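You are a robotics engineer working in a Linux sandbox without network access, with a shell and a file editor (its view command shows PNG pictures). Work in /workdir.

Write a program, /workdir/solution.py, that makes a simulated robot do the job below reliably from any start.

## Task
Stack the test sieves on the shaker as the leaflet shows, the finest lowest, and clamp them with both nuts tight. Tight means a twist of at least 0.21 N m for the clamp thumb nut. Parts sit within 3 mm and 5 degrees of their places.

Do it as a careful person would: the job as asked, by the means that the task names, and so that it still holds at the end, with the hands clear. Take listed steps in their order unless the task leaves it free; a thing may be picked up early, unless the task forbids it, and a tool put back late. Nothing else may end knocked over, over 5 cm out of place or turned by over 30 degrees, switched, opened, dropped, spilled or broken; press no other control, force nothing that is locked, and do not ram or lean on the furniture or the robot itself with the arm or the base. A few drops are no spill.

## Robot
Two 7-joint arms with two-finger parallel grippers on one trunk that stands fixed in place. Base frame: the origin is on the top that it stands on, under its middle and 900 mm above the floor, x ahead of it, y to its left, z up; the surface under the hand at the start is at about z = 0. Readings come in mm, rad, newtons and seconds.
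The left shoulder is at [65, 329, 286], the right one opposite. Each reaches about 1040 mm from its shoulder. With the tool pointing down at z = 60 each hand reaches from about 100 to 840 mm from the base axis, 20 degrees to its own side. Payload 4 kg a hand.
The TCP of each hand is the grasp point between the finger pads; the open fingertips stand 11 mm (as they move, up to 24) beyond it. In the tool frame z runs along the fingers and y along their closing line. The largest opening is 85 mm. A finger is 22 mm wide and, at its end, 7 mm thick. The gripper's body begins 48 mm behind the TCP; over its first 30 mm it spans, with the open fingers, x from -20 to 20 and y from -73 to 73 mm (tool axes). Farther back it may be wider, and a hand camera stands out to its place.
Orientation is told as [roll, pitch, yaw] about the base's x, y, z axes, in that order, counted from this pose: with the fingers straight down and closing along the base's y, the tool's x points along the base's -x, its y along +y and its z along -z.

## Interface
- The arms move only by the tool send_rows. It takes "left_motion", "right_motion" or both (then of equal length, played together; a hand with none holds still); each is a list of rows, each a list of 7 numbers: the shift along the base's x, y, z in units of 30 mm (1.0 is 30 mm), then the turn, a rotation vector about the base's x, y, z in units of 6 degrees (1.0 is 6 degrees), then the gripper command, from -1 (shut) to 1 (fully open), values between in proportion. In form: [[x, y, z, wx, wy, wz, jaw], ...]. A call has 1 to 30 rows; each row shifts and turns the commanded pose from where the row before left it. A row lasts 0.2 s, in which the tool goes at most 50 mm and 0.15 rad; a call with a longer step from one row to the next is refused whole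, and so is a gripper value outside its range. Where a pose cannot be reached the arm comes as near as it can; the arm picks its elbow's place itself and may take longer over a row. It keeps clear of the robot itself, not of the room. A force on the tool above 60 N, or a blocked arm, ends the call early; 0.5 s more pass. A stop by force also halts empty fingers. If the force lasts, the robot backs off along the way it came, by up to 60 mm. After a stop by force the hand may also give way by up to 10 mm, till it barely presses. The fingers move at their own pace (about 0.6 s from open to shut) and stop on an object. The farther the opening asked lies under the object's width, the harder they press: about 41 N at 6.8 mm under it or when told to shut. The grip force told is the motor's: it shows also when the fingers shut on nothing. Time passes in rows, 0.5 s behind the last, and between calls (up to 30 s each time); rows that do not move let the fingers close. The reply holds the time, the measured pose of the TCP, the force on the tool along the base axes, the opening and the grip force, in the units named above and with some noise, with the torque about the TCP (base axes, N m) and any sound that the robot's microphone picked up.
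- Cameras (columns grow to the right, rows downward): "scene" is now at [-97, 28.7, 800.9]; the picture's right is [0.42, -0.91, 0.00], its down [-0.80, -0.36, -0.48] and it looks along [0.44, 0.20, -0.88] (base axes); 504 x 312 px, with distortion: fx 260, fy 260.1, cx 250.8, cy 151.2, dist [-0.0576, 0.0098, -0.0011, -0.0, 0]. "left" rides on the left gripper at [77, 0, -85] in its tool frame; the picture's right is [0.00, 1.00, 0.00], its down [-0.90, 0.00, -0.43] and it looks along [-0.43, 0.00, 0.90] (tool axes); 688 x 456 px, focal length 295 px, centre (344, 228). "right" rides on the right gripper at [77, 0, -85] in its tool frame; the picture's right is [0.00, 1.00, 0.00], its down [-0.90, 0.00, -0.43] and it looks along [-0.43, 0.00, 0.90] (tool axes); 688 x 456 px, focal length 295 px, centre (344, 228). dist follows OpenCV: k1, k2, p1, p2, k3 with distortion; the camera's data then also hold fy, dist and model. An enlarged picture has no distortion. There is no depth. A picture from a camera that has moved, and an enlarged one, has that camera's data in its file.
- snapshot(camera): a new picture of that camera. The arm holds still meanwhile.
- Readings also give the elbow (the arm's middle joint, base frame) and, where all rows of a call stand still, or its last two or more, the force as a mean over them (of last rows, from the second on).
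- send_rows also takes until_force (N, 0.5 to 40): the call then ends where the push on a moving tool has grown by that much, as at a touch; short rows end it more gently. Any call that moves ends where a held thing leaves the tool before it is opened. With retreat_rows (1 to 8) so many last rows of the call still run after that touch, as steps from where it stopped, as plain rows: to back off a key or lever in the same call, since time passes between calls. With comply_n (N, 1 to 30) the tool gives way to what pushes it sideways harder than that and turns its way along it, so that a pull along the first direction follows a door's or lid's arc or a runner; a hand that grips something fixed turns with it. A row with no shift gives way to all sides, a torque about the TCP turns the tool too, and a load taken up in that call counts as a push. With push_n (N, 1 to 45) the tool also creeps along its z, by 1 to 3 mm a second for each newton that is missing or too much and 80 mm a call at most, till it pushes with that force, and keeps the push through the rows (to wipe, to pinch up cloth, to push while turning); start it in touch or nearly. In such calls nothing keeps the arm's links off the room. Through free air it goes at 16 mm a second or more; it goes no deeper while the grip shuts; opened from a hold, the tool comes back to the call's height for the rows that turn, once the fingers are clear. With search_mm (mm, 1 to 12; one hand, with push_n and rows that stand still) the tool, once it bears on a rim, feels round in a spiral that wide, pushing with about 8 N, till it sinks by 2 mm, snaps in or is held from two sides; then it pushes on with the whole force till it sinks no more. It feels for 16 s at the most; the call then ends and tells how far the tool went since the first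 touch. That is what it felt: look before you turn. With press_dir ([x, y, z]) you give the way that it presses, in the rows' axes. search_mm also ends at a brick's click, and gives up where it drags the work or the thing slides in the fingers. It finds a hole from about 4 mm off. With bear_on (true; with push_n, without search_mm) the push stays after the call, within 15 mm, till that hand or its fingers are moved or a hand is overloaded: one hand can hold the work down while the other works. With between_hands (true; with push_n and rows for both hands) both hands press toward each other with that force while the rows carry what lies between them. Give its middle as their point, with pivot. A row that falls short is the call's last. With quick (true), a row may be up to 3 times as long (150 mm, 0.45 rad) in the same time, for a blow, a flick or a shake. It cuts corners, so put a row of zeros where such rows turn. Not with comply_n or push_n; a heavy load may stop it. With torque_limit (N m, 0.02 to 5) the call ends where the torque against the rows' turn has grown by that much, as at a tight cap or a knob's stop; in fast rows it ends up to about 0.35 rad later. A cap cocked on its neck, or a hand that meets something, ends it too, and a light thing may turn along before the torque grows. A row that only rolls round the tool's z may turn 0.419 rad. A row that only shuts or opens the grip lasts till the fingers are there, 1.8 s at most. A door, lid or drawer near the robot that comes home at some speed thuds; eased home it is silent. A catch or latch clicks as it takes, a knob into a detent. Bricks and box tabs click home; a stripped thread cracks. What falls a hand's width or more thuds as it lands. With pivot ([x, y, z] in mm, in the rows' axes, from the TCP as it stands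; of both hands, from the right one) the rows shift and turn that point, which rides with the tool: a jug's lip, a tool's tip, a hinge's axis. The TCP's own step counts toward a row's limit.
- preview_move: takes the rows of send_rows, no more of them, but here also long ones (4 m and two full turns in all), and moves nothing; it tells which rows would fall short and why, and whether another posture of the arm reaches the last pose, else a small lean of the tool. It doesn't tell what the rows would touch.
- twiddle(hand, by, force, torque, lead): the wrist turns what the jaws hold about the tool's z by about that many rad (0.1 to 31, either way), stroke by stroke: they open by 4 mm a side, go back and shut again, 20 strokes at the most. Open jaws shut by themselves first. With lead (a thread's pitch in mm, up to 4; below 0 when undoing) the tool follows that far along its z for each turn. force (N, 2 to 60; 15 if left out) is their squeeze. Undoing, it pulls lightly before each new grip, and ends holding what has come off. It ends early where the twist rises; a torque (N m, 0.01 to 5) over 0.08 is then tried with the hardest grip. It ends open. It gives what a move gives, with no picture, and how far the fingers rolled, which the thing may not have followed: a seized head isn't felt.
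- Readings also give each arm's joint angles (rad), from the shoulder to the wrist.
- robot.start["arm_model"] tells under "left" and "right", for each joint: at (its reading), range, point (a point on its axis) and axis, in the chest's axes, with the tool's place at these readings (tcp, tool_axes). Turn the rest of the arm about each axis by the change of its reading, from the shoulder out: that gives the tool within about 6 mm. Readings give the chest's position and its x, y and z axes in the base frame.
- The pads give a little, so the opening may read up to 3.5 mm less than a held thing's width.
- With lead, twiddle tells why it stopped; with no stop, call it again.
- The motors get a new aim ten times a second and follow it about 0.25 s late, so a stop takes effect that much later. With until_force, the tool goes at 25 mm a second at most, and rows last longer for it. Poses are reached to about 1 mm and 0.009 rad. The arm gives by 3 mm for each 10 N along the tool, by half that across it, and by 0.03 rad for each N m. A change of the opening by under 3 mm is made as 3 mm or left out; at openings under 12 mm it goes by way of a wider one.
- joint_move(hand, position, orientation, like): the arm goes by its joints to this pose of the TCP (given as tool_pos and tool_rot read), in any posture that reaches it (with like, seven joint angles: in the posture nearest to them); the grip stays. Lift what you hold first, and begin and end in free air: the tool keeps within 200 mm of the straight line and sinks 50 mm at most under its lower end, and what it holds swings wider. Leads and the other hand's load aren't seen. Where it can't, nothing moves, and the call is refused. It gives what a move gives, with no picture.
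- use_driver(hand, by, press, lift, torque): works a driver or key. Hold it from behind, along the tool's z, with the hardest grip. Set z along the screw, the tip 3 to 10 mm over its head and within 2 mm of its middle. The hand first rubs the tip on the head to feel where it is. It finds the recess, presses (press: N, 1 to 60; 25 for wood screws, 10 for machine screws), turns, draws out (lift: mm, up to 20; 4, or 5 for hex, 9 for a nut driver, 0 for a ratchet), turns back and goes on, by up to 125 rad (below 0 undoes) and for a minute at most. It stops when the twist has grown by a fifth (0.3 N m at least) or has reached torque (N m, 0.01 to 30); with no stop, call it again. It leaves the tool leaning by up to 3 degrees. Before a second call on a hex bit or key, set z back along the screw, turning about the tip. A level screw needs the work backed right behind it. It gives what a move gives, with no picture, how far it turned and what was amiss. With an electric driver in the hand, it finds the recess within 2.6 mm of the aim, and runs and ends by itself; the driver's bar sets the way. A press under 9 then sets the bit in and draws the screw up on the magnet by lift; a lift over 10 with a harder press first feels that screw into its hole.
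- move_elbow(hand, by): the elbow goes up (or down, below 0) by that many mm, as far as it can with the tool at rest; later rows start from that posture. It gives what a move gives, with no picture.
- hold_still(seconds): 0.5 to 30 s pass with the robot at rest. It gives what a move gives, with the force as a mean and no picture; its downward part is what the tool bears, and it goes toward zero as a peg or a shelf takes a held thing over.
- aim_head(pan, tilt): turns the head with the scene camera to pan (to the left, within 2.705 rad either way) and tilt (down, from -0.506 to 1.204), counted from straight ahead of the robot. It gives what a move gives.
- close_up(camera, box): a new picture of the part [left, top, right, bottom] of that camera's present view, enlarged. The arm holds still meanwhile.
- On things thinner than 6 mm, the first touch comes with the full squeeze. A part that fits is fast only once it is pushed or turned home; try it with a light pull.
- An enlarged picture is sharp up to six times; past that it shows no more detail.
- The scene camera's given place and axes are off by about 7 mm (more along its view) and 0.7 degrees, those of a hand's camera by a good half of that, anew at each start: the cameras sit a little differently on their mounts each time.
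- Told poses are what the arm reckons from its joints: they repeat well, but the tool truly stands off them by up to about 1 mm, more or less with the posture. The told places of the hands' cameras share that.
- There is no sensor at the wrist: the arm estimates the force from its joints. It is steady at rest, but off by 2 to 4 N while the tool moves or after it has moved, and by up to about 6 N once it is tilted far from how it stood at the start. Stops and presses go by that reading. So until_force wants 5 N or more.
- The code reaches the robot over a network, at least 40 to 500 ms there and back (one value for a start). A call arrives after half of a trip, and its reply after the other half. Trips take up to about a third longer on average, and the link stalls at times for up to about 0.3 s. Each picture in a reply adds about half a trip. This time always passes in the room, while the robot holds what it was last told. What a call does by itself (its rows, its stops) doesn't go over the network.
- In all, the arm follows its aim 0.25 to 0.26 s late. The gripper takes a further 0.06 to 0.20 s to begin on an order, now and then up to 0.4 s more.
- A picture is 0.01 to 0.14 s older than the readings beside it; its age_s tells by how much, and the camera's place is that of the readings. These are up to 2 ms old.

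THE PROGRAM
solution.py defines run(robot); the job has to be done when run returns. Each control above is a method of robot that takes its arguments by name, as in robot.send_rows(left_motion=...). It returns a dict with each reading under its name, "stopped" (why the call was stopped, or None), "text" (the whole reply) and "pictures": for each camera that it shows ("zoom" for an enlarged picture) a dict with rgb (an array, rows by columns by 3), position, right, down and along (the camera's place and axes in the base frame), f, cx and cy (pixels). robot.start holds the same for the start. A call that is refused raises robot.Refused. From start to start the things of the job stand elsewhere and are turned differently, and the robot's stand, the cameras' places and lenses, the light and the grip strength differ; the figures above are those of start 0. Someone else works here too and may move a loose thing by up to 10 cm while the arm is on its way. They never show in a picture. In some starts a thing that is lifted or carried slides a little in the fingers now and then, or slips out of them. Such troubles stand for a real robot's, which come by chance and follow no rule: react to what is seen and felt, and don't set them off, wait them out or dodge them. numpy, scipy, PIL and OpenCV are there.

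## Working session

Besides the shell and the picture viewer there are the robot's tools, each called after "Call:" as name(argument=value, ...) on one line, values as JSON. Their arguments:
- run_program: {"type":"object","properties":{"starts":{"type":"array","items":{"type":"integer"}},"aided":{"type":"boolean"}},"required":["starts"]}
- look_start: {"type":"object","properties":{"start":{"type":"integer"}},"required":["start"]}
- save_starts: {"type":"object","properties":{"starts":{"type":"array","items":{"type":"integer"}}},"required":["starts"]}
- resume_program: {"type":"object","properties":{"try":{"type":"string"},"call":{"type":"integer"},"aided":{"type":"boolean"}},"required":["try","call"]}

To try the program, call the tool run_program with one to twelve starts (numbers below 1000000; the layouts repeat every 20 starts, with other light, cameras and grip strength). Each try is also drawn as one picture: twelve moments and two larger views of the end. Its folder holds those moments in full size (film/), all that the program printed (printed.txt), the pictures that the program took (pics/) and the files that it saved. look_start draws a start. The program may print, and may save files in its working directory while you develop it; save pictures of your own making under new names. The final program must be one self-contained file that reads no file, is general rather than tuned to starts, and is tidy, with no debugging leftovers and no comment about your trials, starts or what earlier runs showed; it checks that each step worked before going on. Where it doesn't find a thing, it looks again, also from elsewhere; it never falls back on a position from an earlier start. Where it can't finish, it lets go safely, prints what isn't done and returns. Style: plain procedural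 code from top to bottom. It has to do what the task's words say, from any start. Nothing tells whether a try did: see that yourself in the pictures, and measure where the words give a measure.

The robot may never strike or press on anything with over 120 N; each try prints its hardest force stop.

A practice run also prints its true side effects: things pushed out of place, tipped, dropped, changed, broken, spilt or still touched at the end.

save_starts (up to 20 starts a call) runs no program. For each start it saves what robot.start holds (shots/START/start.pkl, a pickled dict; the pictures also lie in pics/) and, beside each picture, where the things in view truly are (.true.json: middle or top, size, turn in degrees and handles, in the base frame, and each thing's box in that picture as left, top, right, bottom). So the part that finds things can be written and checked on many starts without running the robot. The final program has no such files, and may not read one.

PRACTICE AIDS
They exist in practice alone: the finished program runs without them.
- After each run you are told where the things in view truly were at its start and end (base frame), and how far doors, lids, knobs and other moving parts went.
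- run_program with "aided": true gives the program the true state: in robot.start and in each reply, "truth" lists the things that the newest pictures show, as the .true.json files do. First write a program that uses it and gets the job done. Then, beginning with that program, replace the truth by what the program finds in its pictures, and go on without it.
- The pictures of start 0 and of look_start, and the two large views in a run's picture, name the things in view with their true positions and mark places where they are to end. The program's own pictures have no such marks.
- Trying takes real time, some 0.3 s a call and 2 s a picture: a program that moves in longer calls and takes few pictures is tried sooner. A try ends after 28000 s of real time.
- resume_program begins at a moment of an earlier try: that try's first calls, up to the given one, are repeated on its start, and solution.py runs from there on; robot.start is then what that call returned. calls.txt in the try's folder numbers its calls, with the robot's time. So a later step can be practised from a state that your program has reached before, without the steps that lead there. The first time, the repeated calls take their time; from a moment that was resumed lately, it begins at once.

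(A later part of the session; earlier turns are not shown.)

```bash
cd /workdir; cat src/1_head.py src/2_vision.py
```

```text
"""Stack the test sieves on the shaker, finest lowest, and clamp them with the bar and both nuts.

Lengths are in mm. A pose is a pair (R, t): three axes as columns, and a place, in the base frame.
The hand cameras survey the bench and are calibrated on it; every part is found by fitting the edges
of its known shape to the pictures, and is measured again in the hand before it is put in place.
"""
from contextlib import suppress

import cv2
import numpy as np
from numpy.lib.stride_tricks import sliding_window_view
from scipy.ndimage import uniform_filter1d
from scipy.spatial.transform import Rotation

UP = np.array([0.0, 0.0, 1.0])
FINGERS_DOWN = np.diag([-1.0, 1.0, -1.0])
CAMERA_PLACE = np.array([76.8, 0.0, -84.1])
CAMERA_AXES = np.array([[0, -0.9028, -0.4301], [1, 0, 0], [0, -0.4301, 0.9028]])

BOARD_SIZE, BOARD_TOP = (620, 260), 12.0
ROD_OFFSET, ROD_TOP = 58.0, 235.0
SIEVE_HUES = {'200 um sieve': 260, '400 um sieve': 220, '600 um sieve': 131,
              '800 um sieve': 47, '1000 um sieve': 24, '1200 um sieve': 2}
STACK = ['pan', *SIEVE_HUES, 'lid']
NUTS = ['first nut', 'second nut']


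class Trouble(Exception):
    """A step that did not work."""


class OutOfReach(Trouble):
    """A pose that the arm did not get to."""


# ---------------------------------------------------------------- geometry

def unit(v):
    return v / np.maximum(np.linalg.norm(v, axis=-1, keepdims=True), 1e-9)


def turn(vector):
    return Rotation.from_rotvec(vector).as_matrix()


def yawed(degrees):
    return turn(np.multiply.outer(np.radians(degrees), UP))


def angle(a, b):
    return np.degrees(np.arccos(np.clip(np.sum(unit(a) * unit(b), -1), -1, 1)))


def aligning(a, b):
    """The smallest turn that takes direction a to direction b."""
    axis = np.cross(a, b) + [1e-7, 0, 0]
    return turn(unit(axis) * np.radians(angle(a, b))[..., None])


def compose(a, b):
    return a[0] @ b[0], a[0] @ b[1] + a[1]


def inverse(pose):
    return pose[0].T, -pose[1] @ pose[0]


def shifted(pose, by):
    return pose[0], pose[1] + by


def tool_axes(roll, pitch, yaw):
    return Rotation.from_euler('xyz', [roll, pitch, yaw], degrees=True).as_matrix() @ FINGERS_DOWN


def directions(step, lean=180):
    """Directions about step degrees apart that lean up to so many degrees from straight up."""
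    found = []
    for tilt in np.radians(np.arange(0, lean + 1, step)):
        count = max(1, round(360 * np.sin(tilt) / step))
        around = np.arange(count) * 2 * np.pi / count
        found += [[np.sin(tilt) * np.cos(a), np.sin(tilt) * np.sin(a), np.cos(tilt)] for a in around]
    return np.array(found)


def grid(*ranges):
    return np.stack(np.meshgrid(*ranges, indexing='ij'), -1).reshape(-1, len(ranges))


def span(half, step):
    return np.linspace(-half, half, 2 * int(np.ceil(half / step)) + 1)


# ---------------------------------------------------------------- shapes

def make_shape(tubes=(), slabs=(), circles=(), barrels=(), frames=(), step=4.0, waist=0.0):
    """A solid and its edges, in the part's own axes, with z up through its middle.

    tubes (x, inner radius, outer radius, bottom, top) and slabs (half length, half width, bottom, top)
    are the solid; circles (x, radius, z), frames (half length, half width, z) and the sides of
    barrels (x, radius, bottom, top) are the lines that show in a picture; waist is the z of the widest part.
    """
    points, tangents = [], []
    for x, radius, z in circles:
        a = np.linspace(0, 2 * np.pi, max(12, round(2 * np.pi * radius / step)), endpoint=False)
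        points.append(np.c_[x + radius * np.cos(a), radius * np.sin(a), np.full(len(a), z)])
        tangents.append(np.c_[-np.sin(a), np.cos(a), np.zeros(len(a))])
    for length, width, z in frames:
        for side in (-1, 1):
            for edge, along in ((grid(span(length - step, step), [side * width], [z]), [1, 0, 0]),
                                (grid([side * length], span(width - step, step), [z]), [0, 1, 0])):
                points.append(edge)
                tangents.append(np.tile(along, (len(edge), 1)))
    sides = [(x, radius * side, (bottom + top) / 2 + z) for x, radius, bottom, top in barrels
             for side in (-1, 1) for z in span((top - bottom) / 2 - 2, step)]
    points = np.vstack(points)
    return {'tubes': tubes, 'slabs': slabs, 'points': points, 'tangents': np.vstack(tangents), 'waist': waist,
            'sides': np.array(sides).reshape(-1, 3), 'size': np.linalg.norm(points, axis=1).max()}


SIEVE = make_shape(
    tubes=[(0, 26, 29, -6.5, 12.6), (0, 0, 25.5, -13, -6.5)], barrels=[(0, 29, -7, 13)], step=3.0, waist=3.0,
    circles=[(0, 28.4, 13), (0, 29, 12.4), (0, 26.4, 13), (0, 25.25, -6.3), (0, 28.9, -7), (0, 25.5, -13),
             (0, 23.6, -13)])
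LID = make_shape(
    tubes=[(0, 0, 28, -6, -2), (0, 0, 29, -6, -3), (0, 0, 25.5, -12, -6), (0, 0, 12, -2, 11.5)],
    barrels=[(0, 12, -2, 11)], step=3.0, waist=-4.0,
    circles=[(0, 27.95, -2), (0, 29, -3), (0, 29, -6), (0, 11.9, 11.2), (0, 12, -2), (0, 25.5, -12)])
NUT = make_shape(
    tubes=[(0, 4.3, 14.5, -4, 7.8), (0, 4.3, 7.8, -7.8, -4)], barrels=[(0, 15.2, -4, 8)], step=1.5, waist=2.0,
    circles=[(0, 14.4, 8), (0, 15, 7.4), (0, 4.45, 7.3), (0, 14.8, -3.4), (0, 14.4, -4),
             (0, 8, -4), (0, 8, -7.4), (0, 7.4, -8), (0, 4.45, -7.3)])
BAR = make_shape(
    slabs=[(73.8, 12.8, -4.8, 4.8)], frames=[(73.8, 12.8, 4.8), (73.8, 12.8, -4.8)],
    circles=[(x, 5, z) for x in (-ROD_OFFSET, ROD_OFFSET) for z in (-4.8, 4.8)])
SHAKER = make_shape(
    slabs=[(80, 50, -34, 0)], tubes=[(0, 26.2, 32.2, 0, 6)], frames=[(80, 50, -2)],
    circles=[(0, 26.2, 6), (0, 32.2, 6), (0, 32.2, 0), (0, 26.2, 0)],
    barrels=[(x, 6, 10, 160) for x in (-ROD_OFFSET, ROD_OFFSET)], step=6.0)


def rod_tips(*offsets):
    return make_shape(tubes=[(x, 0, 4, -24, -1) for x in offsets], barrels=[(x, 4, -14, -1) for x in offsets],
                      circles=[(x, radius, z) for x in offsets for radius, z in ((3, 0), (4, -1))], step=0.8)


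ONE_TIP, BOTH_TIPS = rod_tips(0), rod_tips(-ROD_OFFSET, ROD_OFFSET)


def shape_of(name):
    return NUT if name in NUTS else {'lid': LID, 'bar': BAR, 'shaker': SHAKER}.get(name, SIEVE)


def other_way_up(shape, pose):
    """The pose turned over, with the thing's widest part where it was."""
    R, t = pose
    return R * [1, -1, -1], t + 2 * shape['waist'] * R[:, 2]


def inside(shape, points, skin=0.15):
    x, y, z = np.moveaxis(points, -1, 0)
    found = np.zeros(x.shape, bool)
    for middle, inner, outer, bottom, top in shape['tubes']:
        radius = np.hypot(x - middle, y)
        found |= (radius > (inner and inner + skin)) & (radius < outer - skin) & (z > bottom + skin) & (z < top - skin)
    for length, width, bottom, top in shape['slabs']:
        found |= (abs(x) < length - skin) & (abs(y) < width - skin) & (z > bottom + skin) & (z < top - skin)
    return found


def outline(shape, eyes):
    """For each eye (in the part's axes): points on the edges, their tangents, and which of them it sees."""
    x, radius, z = shape['sides'].T
    bearing = np.arctan2(eyes[:, 1:2], eyes[:, :1] - x)
    bearing = bearing + np.arccos(np.clip(radius / np.hypot(eyes[:, 1:2], eyes[:, :1] - x + 1e-6), -1, 1))
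    sides = np.stack([x + radius * np.cos(bearing), radius * np.sin(bearing), z + 0 * bearing], -1)
    fixed = np.broadcast_to(shape['points'], (len(eyes), *shape['points'].shape))
    points = np.concatenate([fixed, sides], 1).astype(np.float32)
    tangents = np.vstack([shape['tangents'], np.tile(UP, (len(x), 1))])
    rays = unit(eyes[:, None] - points).astype(np.float32)
    seen = np.ones(points.shape[:2], bool)
    for distance in (1, 2, 3.5, *np.arange(5, 58, 2.5)):
        seen &= ~inside(shape, points + np.float32(distance) * rays)
    return points, tangents, seen


def fingertip(opening):
    """How far the fingertips stand beyond the TCP."""
    return np.sqrt(57.0 ** 2 - (opening / 2 - 4.9) ** 2) - 32.5


def finger_boxes(opening):
    """Fingers, knuckles and palm as boxes (lowest corner, highest corner) in the tool's axes."""
    gap, tip = opening / 2, fingertip(opening)
    half = [([-11, gap, -30], [11, gap + 7.5, tip]),
            ([-11, gap, -30], [11, gap + 14, tip - 7]),
            ([-19, gap, -50], [19, min(gap + 31, 73), tip - 42]),
            ([-20, 0, -75], [20, max(gap + 25, 62), -34])]
    mirrored = [([low[0], -high[1], low[2]], [high[0], -low[1], high[2]]) for low, high in half]
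    return np.array(half + mirrored, float)


def gripper_points(opening):
    """Points on the skin of the gripper, its camera and the wrist, in the tool's axes."""
    boxes = [*finger_boxes(opening), ([37, -12, -116], [96, 12, -84]), ([-54, -16, -121], [-37, 16, -85]),
             ([44, -45, -169], [76, 45, -137])]
    parts = []
    for low, high in boxes:
        points = grid(*[np.linspace(a, b, int((b - a) / 9) + 2) for a, b in zip(low, high)])
        parts.append(points[((points == low) | (points == high)).any(1)])
    ring = yawed(np.arange(0, 360, 12))[:, :, 0]
    for radius, heights in ((37, np.arange(-150, -60, 14)), (45, np.arange(-330, -150, 25))):
        parts += [ring * radius + UP * z for z in heights]
    return np.vstack(parts)


# ---------------------------------------------------------------- pictures

def make_view(picture, hand, tool, opening):
    """A picture with its camera's data as told, and the pose and opening of the hand that took it."""
    u, _, vt = np.linalg.svd(np.transpose([picture['right'], picture['down'], picture['along']]))
    rgb = np.asarray(picture['rgb'], np.float32)
    return {'hand': hand, 'tool': tool, 'opening': opening, 'told': (u @ vt, np.array(picture['position'], float)),
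            'f': picture['f'], 'centre': np.array([picture['cx'], picture['cy']]) - 0.5, 'rgb': rgb,
            'log': cv2.GaussianBlur(np.log(rgb + 25), (0, 0), 0.6 if picture['f'] < 500 else 1.2)}


def mount_view(view, mount):
    """Put the camera where it truly sits (mount: its shift and turn in its own axes), and mask the gripper."""
    axes, place = view['told']
    view['axes'], view['eye'] = axes @ turn(mount[3:]), place + axes @ mount[:3]
    view['free'] = np.ones(view['rgb'].shape[:2], np.uint8)
    for box in finger_boxes(view['opening']):
        pixels = project(view, grid(*box.T) @ view['tool'][0].T + view['tool'][1])
        cv2.fillConvexPoly(view['free'], cv2.convexHull(np.clip(pixels, -2e4, 2e4).astype(np.int32)), 0)
    view['free'] = cv2.erode(view['free'], np.ones((5, 5)), borderValue=0)
    return view


def project(view, points):
    local = (points - view['eye']) @ view['axes']
    return view['centre'] + view['f'] * local[..., :2] / np.maximum(local[..., 2:], 1.0)


def sample(image, pixels):
    return cv2.remap(image, np.atleast_3d(pixels.T).T.astype(np.float32), None, cv2.INTER_LINEAR)


def shows(view, points):
    return sample(view['free'], project(view, np.reshape(points, (1, -1, 3))))[0] > 0


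def plane(z, step, x=(-60, 720), y=(-620, 680)):
    """A level grid of points over the bench, rows along y."""
    xs, ys = np.meshgrid(np.arange(*x, step), np.arange(*y, step))
    return np.dstack([xs, ys, np.full(xs.shape, z)]).astype(float)


# ---------------------------------------------------------------- calibration

def features(view):
    """Features of the picture as seen from straight above: their rays in the camera's axes, and descriptors."""
    step = 1.1
    points = plane(10, step)
    pixels = project(view, points)
    top = cv2.remap(view['rgb'].mean(2).astype(np.uint8), pixels.astype(np.float32), None, cv2.INTER_CUBIC)
    sift = cv2.SIFT_create(1500, contrastThreshold=0.015)
    keys = sift.detect(top, sample(cv2.erode(view['free'], np.ones((15, 15))), pixels))
    keys = list({(round(key.pt[0]), round(key.pt[1])): key for key in keys}.values())
    for key in keys:
        key.angle = 0
    keys, descriptors = sift.compute(top, keys)
    places = points[0, 0] + np.array([[*key.pt, 0.25] for key in keys]) * step - 0.25 * step
    return unit((places - view['eye']) @ view['axes']), descriptors


def ray_gaps(eyes, axes, first, second, ray1, ray2):
    """By how many radians matched rays miss each other, and how far along each of them that is."""
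    a, b = np.einsum('nij,nj->ni', axes[first], ray1), np.einsum('nij,nj->ni', axes[second], ray2)
    normal, base = np.cross(a, b), eyes[second] - eyes[first]
    depths = [np.sum(np.cross(base, ray) * normal, 1) / np.sum(normal ** 2, 1) for ray in (b, a)]
    return np.sum(base * unit(normal), 1) / np.hypot(*depths), np.minimum(*depths)


def calibrate(views):
    """Each hand camera's shift and turn on its mount, such that rays to the same feature meet."""
    found = [features(mount_view(view, np.zeros(6))) for view in views]
    pairs = [(i, j, found[i][0][best.queryIdx], found[j][0][best.trainIdx])
             for i in range(len(views)) for j in range(i)
             for best, other in cv2.BFMatcher().knnMatch(found[i][1], found[j][1], k=2)
             if best.distance < 0.7 * other.distance]
    if len(pairs) < 200:
        raise Trouble('the pictures show too little to calibrate the cameras')
    pairs = [np.array(column) for column in zip(*pairs)]
    eyes, axes = np.array([view['eye'] for view in views]), np.array([view['axes'] for view in views])
    gaps, depths = ray_gaps(eyes, axes, *pairs)
    pairs = [column[(abs(gaps) < 0.04) & (depths > 100) & (depths < 1000)] for column in pairs]
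    owner = np.array([view['hand'] == 'left' for view in views], int)
    mount_spread, view_spread = np.repeat([5, 0.01], 3), np.repeat([0.3, 0.0007], 3)

    def misses(x):
        x = x.reshape(-1, 6)
        off = x[owner] * mount_spread + x[2:] * view_spread
        return 295 * ray_gaps(eyes + np.einsum('nij,nj->ni', axes, off[:, :3]), axes @ turn(off[:, 3:]), *pairs)[0]

    x = np.zeros(6 * (2 + len(views)))
    for scale in (3, 3, 1.5, 0.7, 0.5, 0.5, 0.5):
        miss = misses(x)
        slopes = np.array([misses(x + step) - miss for step in 1e-3 * np.eye(len(x))]) / 1e-3
        weighted = slopes / (scale ** 2 + miss ** 2)
        x -= np.linalg.solve(weighted @ slopes.T + np.eye(len(x)), weighted @ miss + x)
    return {'right': x[:6] * mount_spread, 'left': x[6:12] * mount_spread}


def reading_bias(views):
    """By how much an arm's readings of its TCP stand off the places that are told for its camera."""
    slopes = np.vstack([np.c_[view['tool'][0], np.eye(3)] for view in views] + [0.2 * np.eye(6)[3:]])
    gaps = np.concatenate([view['told'][1] - view['tool'][1] for view in views] + [np.zeros(3)])
    return np.linalg.lstsq(slopes, gaps, rcond=None)[0][3:]


# ---------------------------------------------------------------- fitting shapes to edges

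def doubled_angles(image):
    """Cosine and sine of twice the direction of the edge at each pixel; near zero where there is none."""
    dy, dx = np.gradient(image, axis=(0, 1))
    xx, yy, xy = (dx * dx).mean(2), (dy * dy).mean(2), (dx * dy).mean(2)
    return np.dstack([yy - xx, -2 * xy]) / (xx + yy + 0.04 ** 2)[..., None]


def edge_field(view, point, scale, half):
    """The picture as from a camera aimed at the point, scale mm to a pixel: that camera's axes, and the
    edges' directions as doubled angles."""
    along = unit(point - view['eye'])
    right = unit(np.cross(view['axes'][:, 1], along))
    axes = np.c_[right, np.cross(along, right), along]
    finer = view['f'] * scale / np.linalg.norm(point - view['eye'])
    steps = np.arange(-half, half + 1) * scale
    pixels = project(view, point + steps[None, :, None] * axes[:, 0] + steps[:, None, None] * axes[:, 1])
    image = sample(cv2.GaussianBlur(view['log'], (0, 0), 0.4 * finer) if finer > 1.5 else view['log'], pixels)
    free = cv2.erode(sample(view['free'], pixels), np.ones((3, 3))).astype(np.float32)
    field = doubled_angles(image) * free[..., None]
    return axes, cv2.GaussianBlur(field, (0, 0), 0.6)


def spot(shape, point, turns, shifts, views, count=4):
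    """The first turn, and those unlike it that match the pictures' edges best, each with its best shift."""
    half = 24
    scale = shape['size'] / (half - 4)
    reach = int(np.ceil(np.linalg.norm(shifts, axis=1).max() / scale))
    total = np.zeros((len(turns), len(shifts))) - 1e-3 * np.linalg.norm(shifts, axis=1)
    for view in views:
        axes, field = edge_field(view, point, scale, half + reach)
        points, tangents, seen = outline(shape, (view['eye'] - point) @ turns)
        to_camera = np.swapaxes(turns, 1, 2) @ axes
        local, tangents = points @ to_camera, tangents @ to_camera
        depth = np.linalg.norm(point - view['eye'])
        cells = np.rint(local[..., :2] * depth / (depth + local[..., 2:]) / scale).astype(int)
        cells = np.clip(cells + half, 0, 2 * half)
        line = (tangents[..., 0] + 1j * tangents[..., 1]) ** 2 * seen
        line = line / np.sqrt(abs(line) + 1e-6)
        line = line / np.sqrt(abs(line).sum(1, keepdims=True))
        templates = np.zeros((len(turns), 2, 2 * half + 1, 2 * half + 1), np.float32)
        for channel, part in enumerate((line.real, line.imag)):
            np.add.at(templates, (np.arange(len(turns))[:, None], channel, cells[..., 1], cells[..., 0]), part)
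        patches = sliding_window_view(field, (2 * half + 1, 2 * half + 1), (0, 1))
        response = templates.reshape(len(turns), -1) @ patches.reshape((2 * reach + 1) ** 2, -1).T
        moved = np.rint(shifts @ axes[:, :2] / scale).astype(int) + reach
        total += response[:, moved[:, 1] * (2 * reach + 1) + moved[:, 0]]
    best, chosen, axis = total.max(1), {0}, turns[:, :, 0 if shape is BAR else 2]
    for _ in range(count):
        chosen.add(best.argmax())
        best[angle(axis, axis[best.argmax()]) < 20] = -np.inf
    return [(turns[k], point + shifts[total[k].argmax()]) for k in sorted(chosen)]


def find_edges(shape, pose, view, reach):
    """Seek each visible edge point up to reach mm to either side. Gives the points (in the part's axes), the
    normals of the planes through the eye in which the edges were found, and how clear the edges are."""
    R, t = pose
    points, tangents, seen = outline(shape, (view['eye'] - t)[None] @ R)
    world, along = points[0] @ R.T + t, tangents @ R.T
    across = np.cross(unit(world - view['eye']), along)
    keep = seen[0] & shows(view, world) & (np.linalg.norm(across, axis=1) > 0.3)
    if not keep.any():
        return np.zeros((0, 3)), np.zeros((0, 3)), np.zeros(0)
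    world, along, across = world[keep], along[keep], unit(across[keep])
    pixel = np.linalg.norm(t - view['eye']) / view['f']
    blur = max(0.7 * pixel, reach / 5)
    steps = span(reach + blur, blur / 2)
    line = world[:, None] + steps[:, None] * across[:, None]
    profiles = np.array([sample(view['log'], project(view, line + k * blur * along[:, None])) for k in (-1.5, 0, 1.5)])
    slopes = profiles[:, :, 4:] - profiles[:, :, :-4]
    # A true edge rises alike at neighbouring points; a mesh or a grain does not.
    steady = np.mean(uniform_filter1d(slopes.mean(0), 3, 0) ** 2, 2)
    strength = steady / (uniform_filter1d(np.mean(slopes ** 2, (0, 3)), 3, 0) + 0.05 ** 2)
    contrast, steps = np.sqrt(steady), steps[2:-2]
    peak = np.zeros(contrast.shape, bool)
    peak[:, 1:-1] = (contrast[:, 1:-1] >= contrast[:, :-2]) & (contrast[:, 1:-1] > contrast[:, 2:])
    peak &= sample(view['free'], project(view, line)).all(1)[:, None]
    merit = peak * strength * contrast / (contrast + 0.1) * np.exp(-(steps / reach) ** 2)
    k, rows = np.clip(merit.argmax(1), 1, len(steps) - 2), np.arange(len(world))
    before, at, after = contrast[rows, k - 1], contrast[rows, k], contrast[rows, k + 1]
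    fraction = np.clip((after - before) / (2 * (2 * at - before - after) + 1e-9), -1, 1)
    offset = steps[k] + (steps[1] - steps[0]) * fraction
    normals = unit(np.cross(world + offset[:, None] * across - view['eye'], along))
    return points[0][keep], normals, (strength * peak)[rows, k]


def best_of(fits):
    return max(fits, key=lambda found: found[1])


def fit(shape, pose, views, reach=3.0, spread=(10, 10, 10, 20, 20, 20), frame=np.eye(3)):
    """Move a pose till the shape's edges lie on those in the pictures; also gives how well they then do (0 to 1).

    spread tells how far the given pose may be off, along and about the frame's axes (mm, degrees).
    """
    R, t = pose
    stiffness = np.kron(np.eye(2), frame) / np.r_[spread[:3], np.radians(spread[3:])]
    stiffness = stiffness @ stiffness.T
    for width in np.geomspace(reach, 0.7, 7):
        found = []
        for view in views:
            pixel = np.linalg.norm(t - view['eye']) / view['f']
            points, normals, strength = find_edges(shape, (R, t), view, max(width, 1.3 * pixel))
            found.append(np.c_[points, normals, normals @ view['eye'], strength, 0 * strength + 0.3 * pixel + 0.2])
        found = np.vstack(found)
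        points, normals, (level, strength, noise) = found[:, :3], found[:, 3:6], found[:, 6:].T
        for _ in range(3):
            miss = np.sum(normals * (points @ R.T + t), 1) - level
            slopes = np.c_[normals, np.cross(points @ R.T, normals)]
            weighted = slopes.T * 0.3 * strength / (np.maximum(noise, width / 3) ** 2 + miss ** 2)
            drift = np.r_[t - pose[1], Rotation.from_matrix(R @ pose[0].T).as_rotvec()]
            step = -np.linalg.solve(weighted @ slopes + stiffness, weighted @ miss + stiffness @ drift)
            R, t = turn(step[3:]) @ R, t + step[:3]
    support = np.sum(strength * np.exp(-(miss / noise) ** 2 / 2))
    return (R, t), support / np.sqrt((len(miss) + 10) * len(views) * 0.6 * len(shape['points']))
```

```bash
cd /workdir; cat src/3_find.py
```

```text
# ---------------------------------------------------------------- finding things

MAP_STEP = 2.0


def top_view(views, paint, z):
    """The mean over the views of paint(view, pixels) on a level plane; zero where under two views see it."""
    points = plane(z, MAP_STEP)
    total, count = 0.0, 0.0
    for view in views:
        pixels = project(view, points)
        free = cv2.erode(sample(view['free'], pixels), np.ones((3, 3))).astype(np.float32)
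        total, count = total + free * paint(view, pixels), count + free
    return np.where(count >= 2, total / np.maximum(count, 1), 0)


def kernel_cells(radius):
    steps = span(np.ceil(radius / MAP_STEP) * MAP_STEP, MAP_STEP)
    return np.meshgrid(steps, steps)


def peaks(score, count, apart):
    """Indices of the highest places of a map, at least so many mm apart."""
    score, found = score.copy(), []
    for _ in range(count):
        found.append(np.unravel_index(score.argmax(), score.shape))
        cv2.circle(score, [int(k) for k in found[-1][::-1]], int(apart / MAP_STEP), -1e9, -1)
    return found


def rectangles(top, length, width, z, count=1):
    """Poses of the rectangles on a top view that stand out most from a band round them."""
    x, y = kernel_cells(np.hypot(length, width) / 2 + 25)
    best, best_yaw = np.full(top.shape, -1e9), np.zeros(top.shape)
    for yaw in np.arange(0, 180, min(4, 600 / length)):
        cos, sin = np.cos(np.radians(yaw)), np.sin(np.radians(yaw))
        beyond = np.maximum(abs(x * cos + y * sin) - length / 2, abs(y * cos - x * sin) - width / 2)
        within, around = (beyond < 0) & (beyond > -25), (beyond > 0) & (beyond < 25)
        score = cv2.filter2D(top.astype(np.float32), -1, within / within.sum() - around / around.sum())
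        best_yaw[score > best] = yaw
        best = np.maximum(best, score)
    return [(yawed(best_yaw[k]), plane(z, MAP_STEP)[k]) for k in peaks(best, count, length / 2)]


def roundness(views, radius, z):
    """A top view of how well the edges round each place run in a circle of about this radius."""
    def paint(view, pixels):
        field = doubled_angles(sample(cv2.GaussianBlur(view['log'], (0, 0), 0.5), pixels))
        return field[..., 0] + 1j * field[..., 1]

    field = top_view(views, paint, z)
    x, y = kernel_cells(radius + 12)
    ring = np.exp(-((np.hypot(x, y) - radius + 1) / 5) ** 2)
    ring = ring / ring.sum() * np.exp(2j * np.arctan2(x, -y))
    return cv2.filter2D(field.real, -1, ring.real) + cv2.filter2D(field.imag, -1, ring.imag)


def beyond_board(board, points):
    """How far outside the board's outline the points lie; below zero over it."""
    return (abs((points - board[1]) @ board[0])[..., :2] - np.array(BOARD_SIZE) / 2).max(-1)


def ground(board, points):
    return BOARD_TOP * (beyond_board(board, points) < 0)


def find_board(views):
    """The board is the grey rectangle on the wood."""
    def paint(view, pixels):
        return np.clip(0.8 - sample(view['log'][..., 0] - view['log'][..., 2], pixels), 0, 0.7)

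    return rectangles(top_view(views, paint, BOARD_TOP), *BOARD_SIZE, BOARD_TOP)[0]


def board_white(views, board):
    """The colour in which these views show the board."""
    spots = grid(span(300, 10), span(120, 10), [0]) @ board[0].T + board[1]
    return np.median(np.vstack([sample(view['rgb'], project(view, spots[None]))[0][shows(view, spots)]
                                for view in views]), 0)


def colours(view, pixels):
    """Hue, saturation and value at these pixels, with the board as white."""
    rgb = sample(view['rgb'], pixels) / view['white']
    return np.moveaxis(cv2.cvtColor(rgb, cv2.COLOR_RGB2HSV), -1, 0)


def tint(name, view, pixels):
    """Which of these pixels have the colour that marks the named thing."""
    hue, saturation, value = colours(view, pixels)
    if name in SIEVE_HUES:
        leeway, palest = (7, 0.58) if 10 < SIEVE_HUES[name] < 60 else (13, 0.4)  # Warm hues are close to the wood's.
        return (abs((hue - SIEVE_HUES[name] + 180) % 360 - 180) < leeway) & (saturation > palest)
    if name in NUTS:
        return (hue < 65) & ((hue > 37.5) & (saturation > 0.3) | (hue > 31) & (saturation > 0.6))
    if name == 'shaker':
        return (abs(hue - 214) < 15) & (abs(saturation - 0.26) < 0.14)
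    if name == 'pan':
        return (saturation < 0.22) & (value > 0.45)
    return (saturation < 0.35) & (value < 0.55)


def best_views(views, point, count=6):
    around = point + grid([-15, 15], [-15, 15], [0])
    return sorted((view for view in views if shows(view, around).all()),
                  key=lambda view: np.linalg.norm(view['eye'] - point))[:count]


def body(shape, pose, step=4.0):
    """Points that fill a thing."""
    points = grid(*[np.linspace(-half, half, int(2 * half / step) + 2) for half in abs(shape['points']).max(0)])
    return np.vstack([points[inside(shape, points, -0.1)], shape['points']]) @ pose[0].T + pose[1]


def likeness(name, pose, views):
    """From 0 to 1: how well the colour at this pose suits the named thing."""
    knob = grid(span(6, 3), span(6, 3), [8]) @ pose[0].T + pose[1]
    points = knob if name == 'lid' else body(shape_of(name), pose)
    share = np.mean(np.concatenate([tint(name, view, project(view, points[None]))[0][shows(view, points)]
                                    for view in views] + [[0]]))
    return np.interp(share, {'pan': (0.35, 0.75), 'bar': (0.2, 0.6), 'lid': (0.3, 0.8)}.get(name, (0.05, 0.2)), (0, 1))


def oddness(shape, pose, board):
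    """How unlike a thing at rest a pose is: off the ground or in it, or propped up by nothing."""
    points = shape['points'] @ pose[0].T + pose[1]
    gap = abs((points[:, 2] - ground(board, points)).min())
    tilt = angle(pose[0][:, 2], UP)
    askew = min(tilt, abs(tilt - 90), 180 - tilt) * (abs(beyond_board(board, pose[1])) > shape['size'])
    return np.clip(gap - 2.5, 0, 8) * 0.012 + np.clip(askew - 6, 0, 12) * 0.008


def locate(shape, point, views, board, within, doubt=0.02):
    """The pose of a thing that rests within so many mm of the point, and how well it fits. Upside down, it has to
    fit better by doubt: far views hardly tell which way up it is."""
    def judged(start):
        pose, quality = fit(shape, start, views, 2.5, (10, 10, 10, 0.3 if shape is BAR else 20, 20, 20), start[0])
        return pose, quality - oddness(shape, pose, board) - doubt * (angle(pose[0][:, 2], UP) / 180) ** 2

    turns = yawed(np.arange(0, 180, 3)) if shape is BAR else aligning(UP, directions(15))
    steps = span(within, shape['size'] / 22)
    standing = np.array([0, BOARD_TOP]) - shape['points'][:, 2].min() - point[2]
    starts = spot(shape, point, turns, grid(steps, steps, steps), views)
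    if shape is not BAR and abs(standing).min() < 20:
        for level in (turns[:1], turns[-1:]):
            starts += spot(shape, point, level, grid(steps, steps, standing), views, 0)
    best = best_of(judged(start) for start in starts)
    return best if shape is BAR else best_of([best, judged(other_way_up(shape, best[0]))])


def find_shaker(views, board):
    top = top_view(views, lambda view, pixels: tint('shaker', view, pixels), 46)
    pose = rectangles(top * (beyond_board(board, plane(46, MAP_STEP)) < 60), 160, 100, 46)[0]
    return fit(SHAKER, pose, best_views(views, pose[1], 10), 6, (5, 5, 1, 0.1, 0.1, 5))


def footprints(things, margin):
    """A top view that is 0 under these things and within the margin of them, else 1."""
    cells = plane(0, MAP_STEP)
    free = np.ones(cells.shape[:2], np.float32)
    for name, pose in things.items():
        filled = (body(shape_of(name), pose)[:, :2] - cells[0, 0, :2]) / MAP_STEP
        cv2.fillConvexPoly(free, cv2.convexHull(np.rint(filled).astype(np.int32)), 0)
    return cv2.erode(free, (np.hypot(*kernel_cells(margin)) <= margin).astype(np.uint8))


def likely_places(name, views, level, allowed):
    """Where on a level the colour and the outline of the named thing show most."""
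    z, radius = (level + 5, 15) if name in NUTS else (level + 16, 29)
    top = top_view(views, lambda view, pixels: tint(name, view, pixels), z) * allowed
    if name == 'bar':
        return [pose[1] for pose in rectangles(top, 148, 26, z, 2)]
    disc = np.hypot(*kernel_cells(radius)) < radius
    share = cv2.filter2D(top, -1, disc / disc.sum()) / (0.6 if name == 'pan' else 0.12)
    score = roundness(views, radius, z) * allowed * np.clip(share, 0.2, 1)
    return [plane(z, MAP_STEP)[k] for k in peaks(score, 3 if name in SIEVE_HUES else 5, radius)]


def find_thing(name, views, board, points, known, wrong):
    """The pose near one of the points that suits a thing best, leaving out the known things and the places
    found wrong before; None if none suits it."""
    shape, best, best_merit = shape_of(name), None, 0.12
    for point in points:
        near = best_views(views, point)
        if len(near) >= 2:
            pose, quality = locate(shape, point, near, board, 12, doubt=0.17)
            merit = (quality * max(likeness(name, pose, near), 0.0 if name in SIEVE_HUES else 0.4)
                     - np.clip(beyond_board(board, pose[1]) - 75, 0, 200) / 1000
                     - sum(0.12 for place in wrong if np.linalg.norm(place - pose[1]) < 12))
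            if merit > best_merit and not any(np.linalg.norm(other[1] - pose[1]) < 15 for other in known.values()):
                best, best_merit = pose, merit
    return best


def clutter(views, board, known):
    """Heights of whatever else stands on the bench: the space through which no view sees bare ground."""
    cells = plane(0, 3 * MAP_STEP)
    heights, standing = np.zeros(cells.shape[:2], np.float32), np.ones(cells.shape[:2], bool)
    for z in range(10, 260, 16):
        points = cells + z * UP
        for view in views:
            pixels = project(view, points)
            hue, saturation, value = colours(view, pixels)
            hits = points + (points - view['eye']) * (z - BOARD_TOP) / (view['eye'][2] - z)
            bare = np.where(beyond_board(board, hits) < 0, saturation < 0.2,
                            (abs(hue - 33) < 9) & (saturation > 0.2) & (saturation < 0.62))
            standing &= ~(bare & (value > 0.55) & (sample(view['free'], pixels) > 0))
        heights[standing] = z
    heights = cv2.resize(heights, plane(0, MAP_STEP).shape[1::-1], interpolation=cv2.INTER_NEAREST)
    heights *= footprints(known, 12) * (beyond_board(board, plane(0, MAP_STEP)) > 8)
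    heights = cv2.morphologyEx(heights, cv2.MORPH_OPEN, np.ones((7, 7)))
    # Clear glass shows the ground through it, so allow for more than is seen.
    return np.minimum(cv2.dilate(heights, (np.hypot(*kernel_cells(12)) <= 12).astype(np.uint8)) * 1.8, 270)
```

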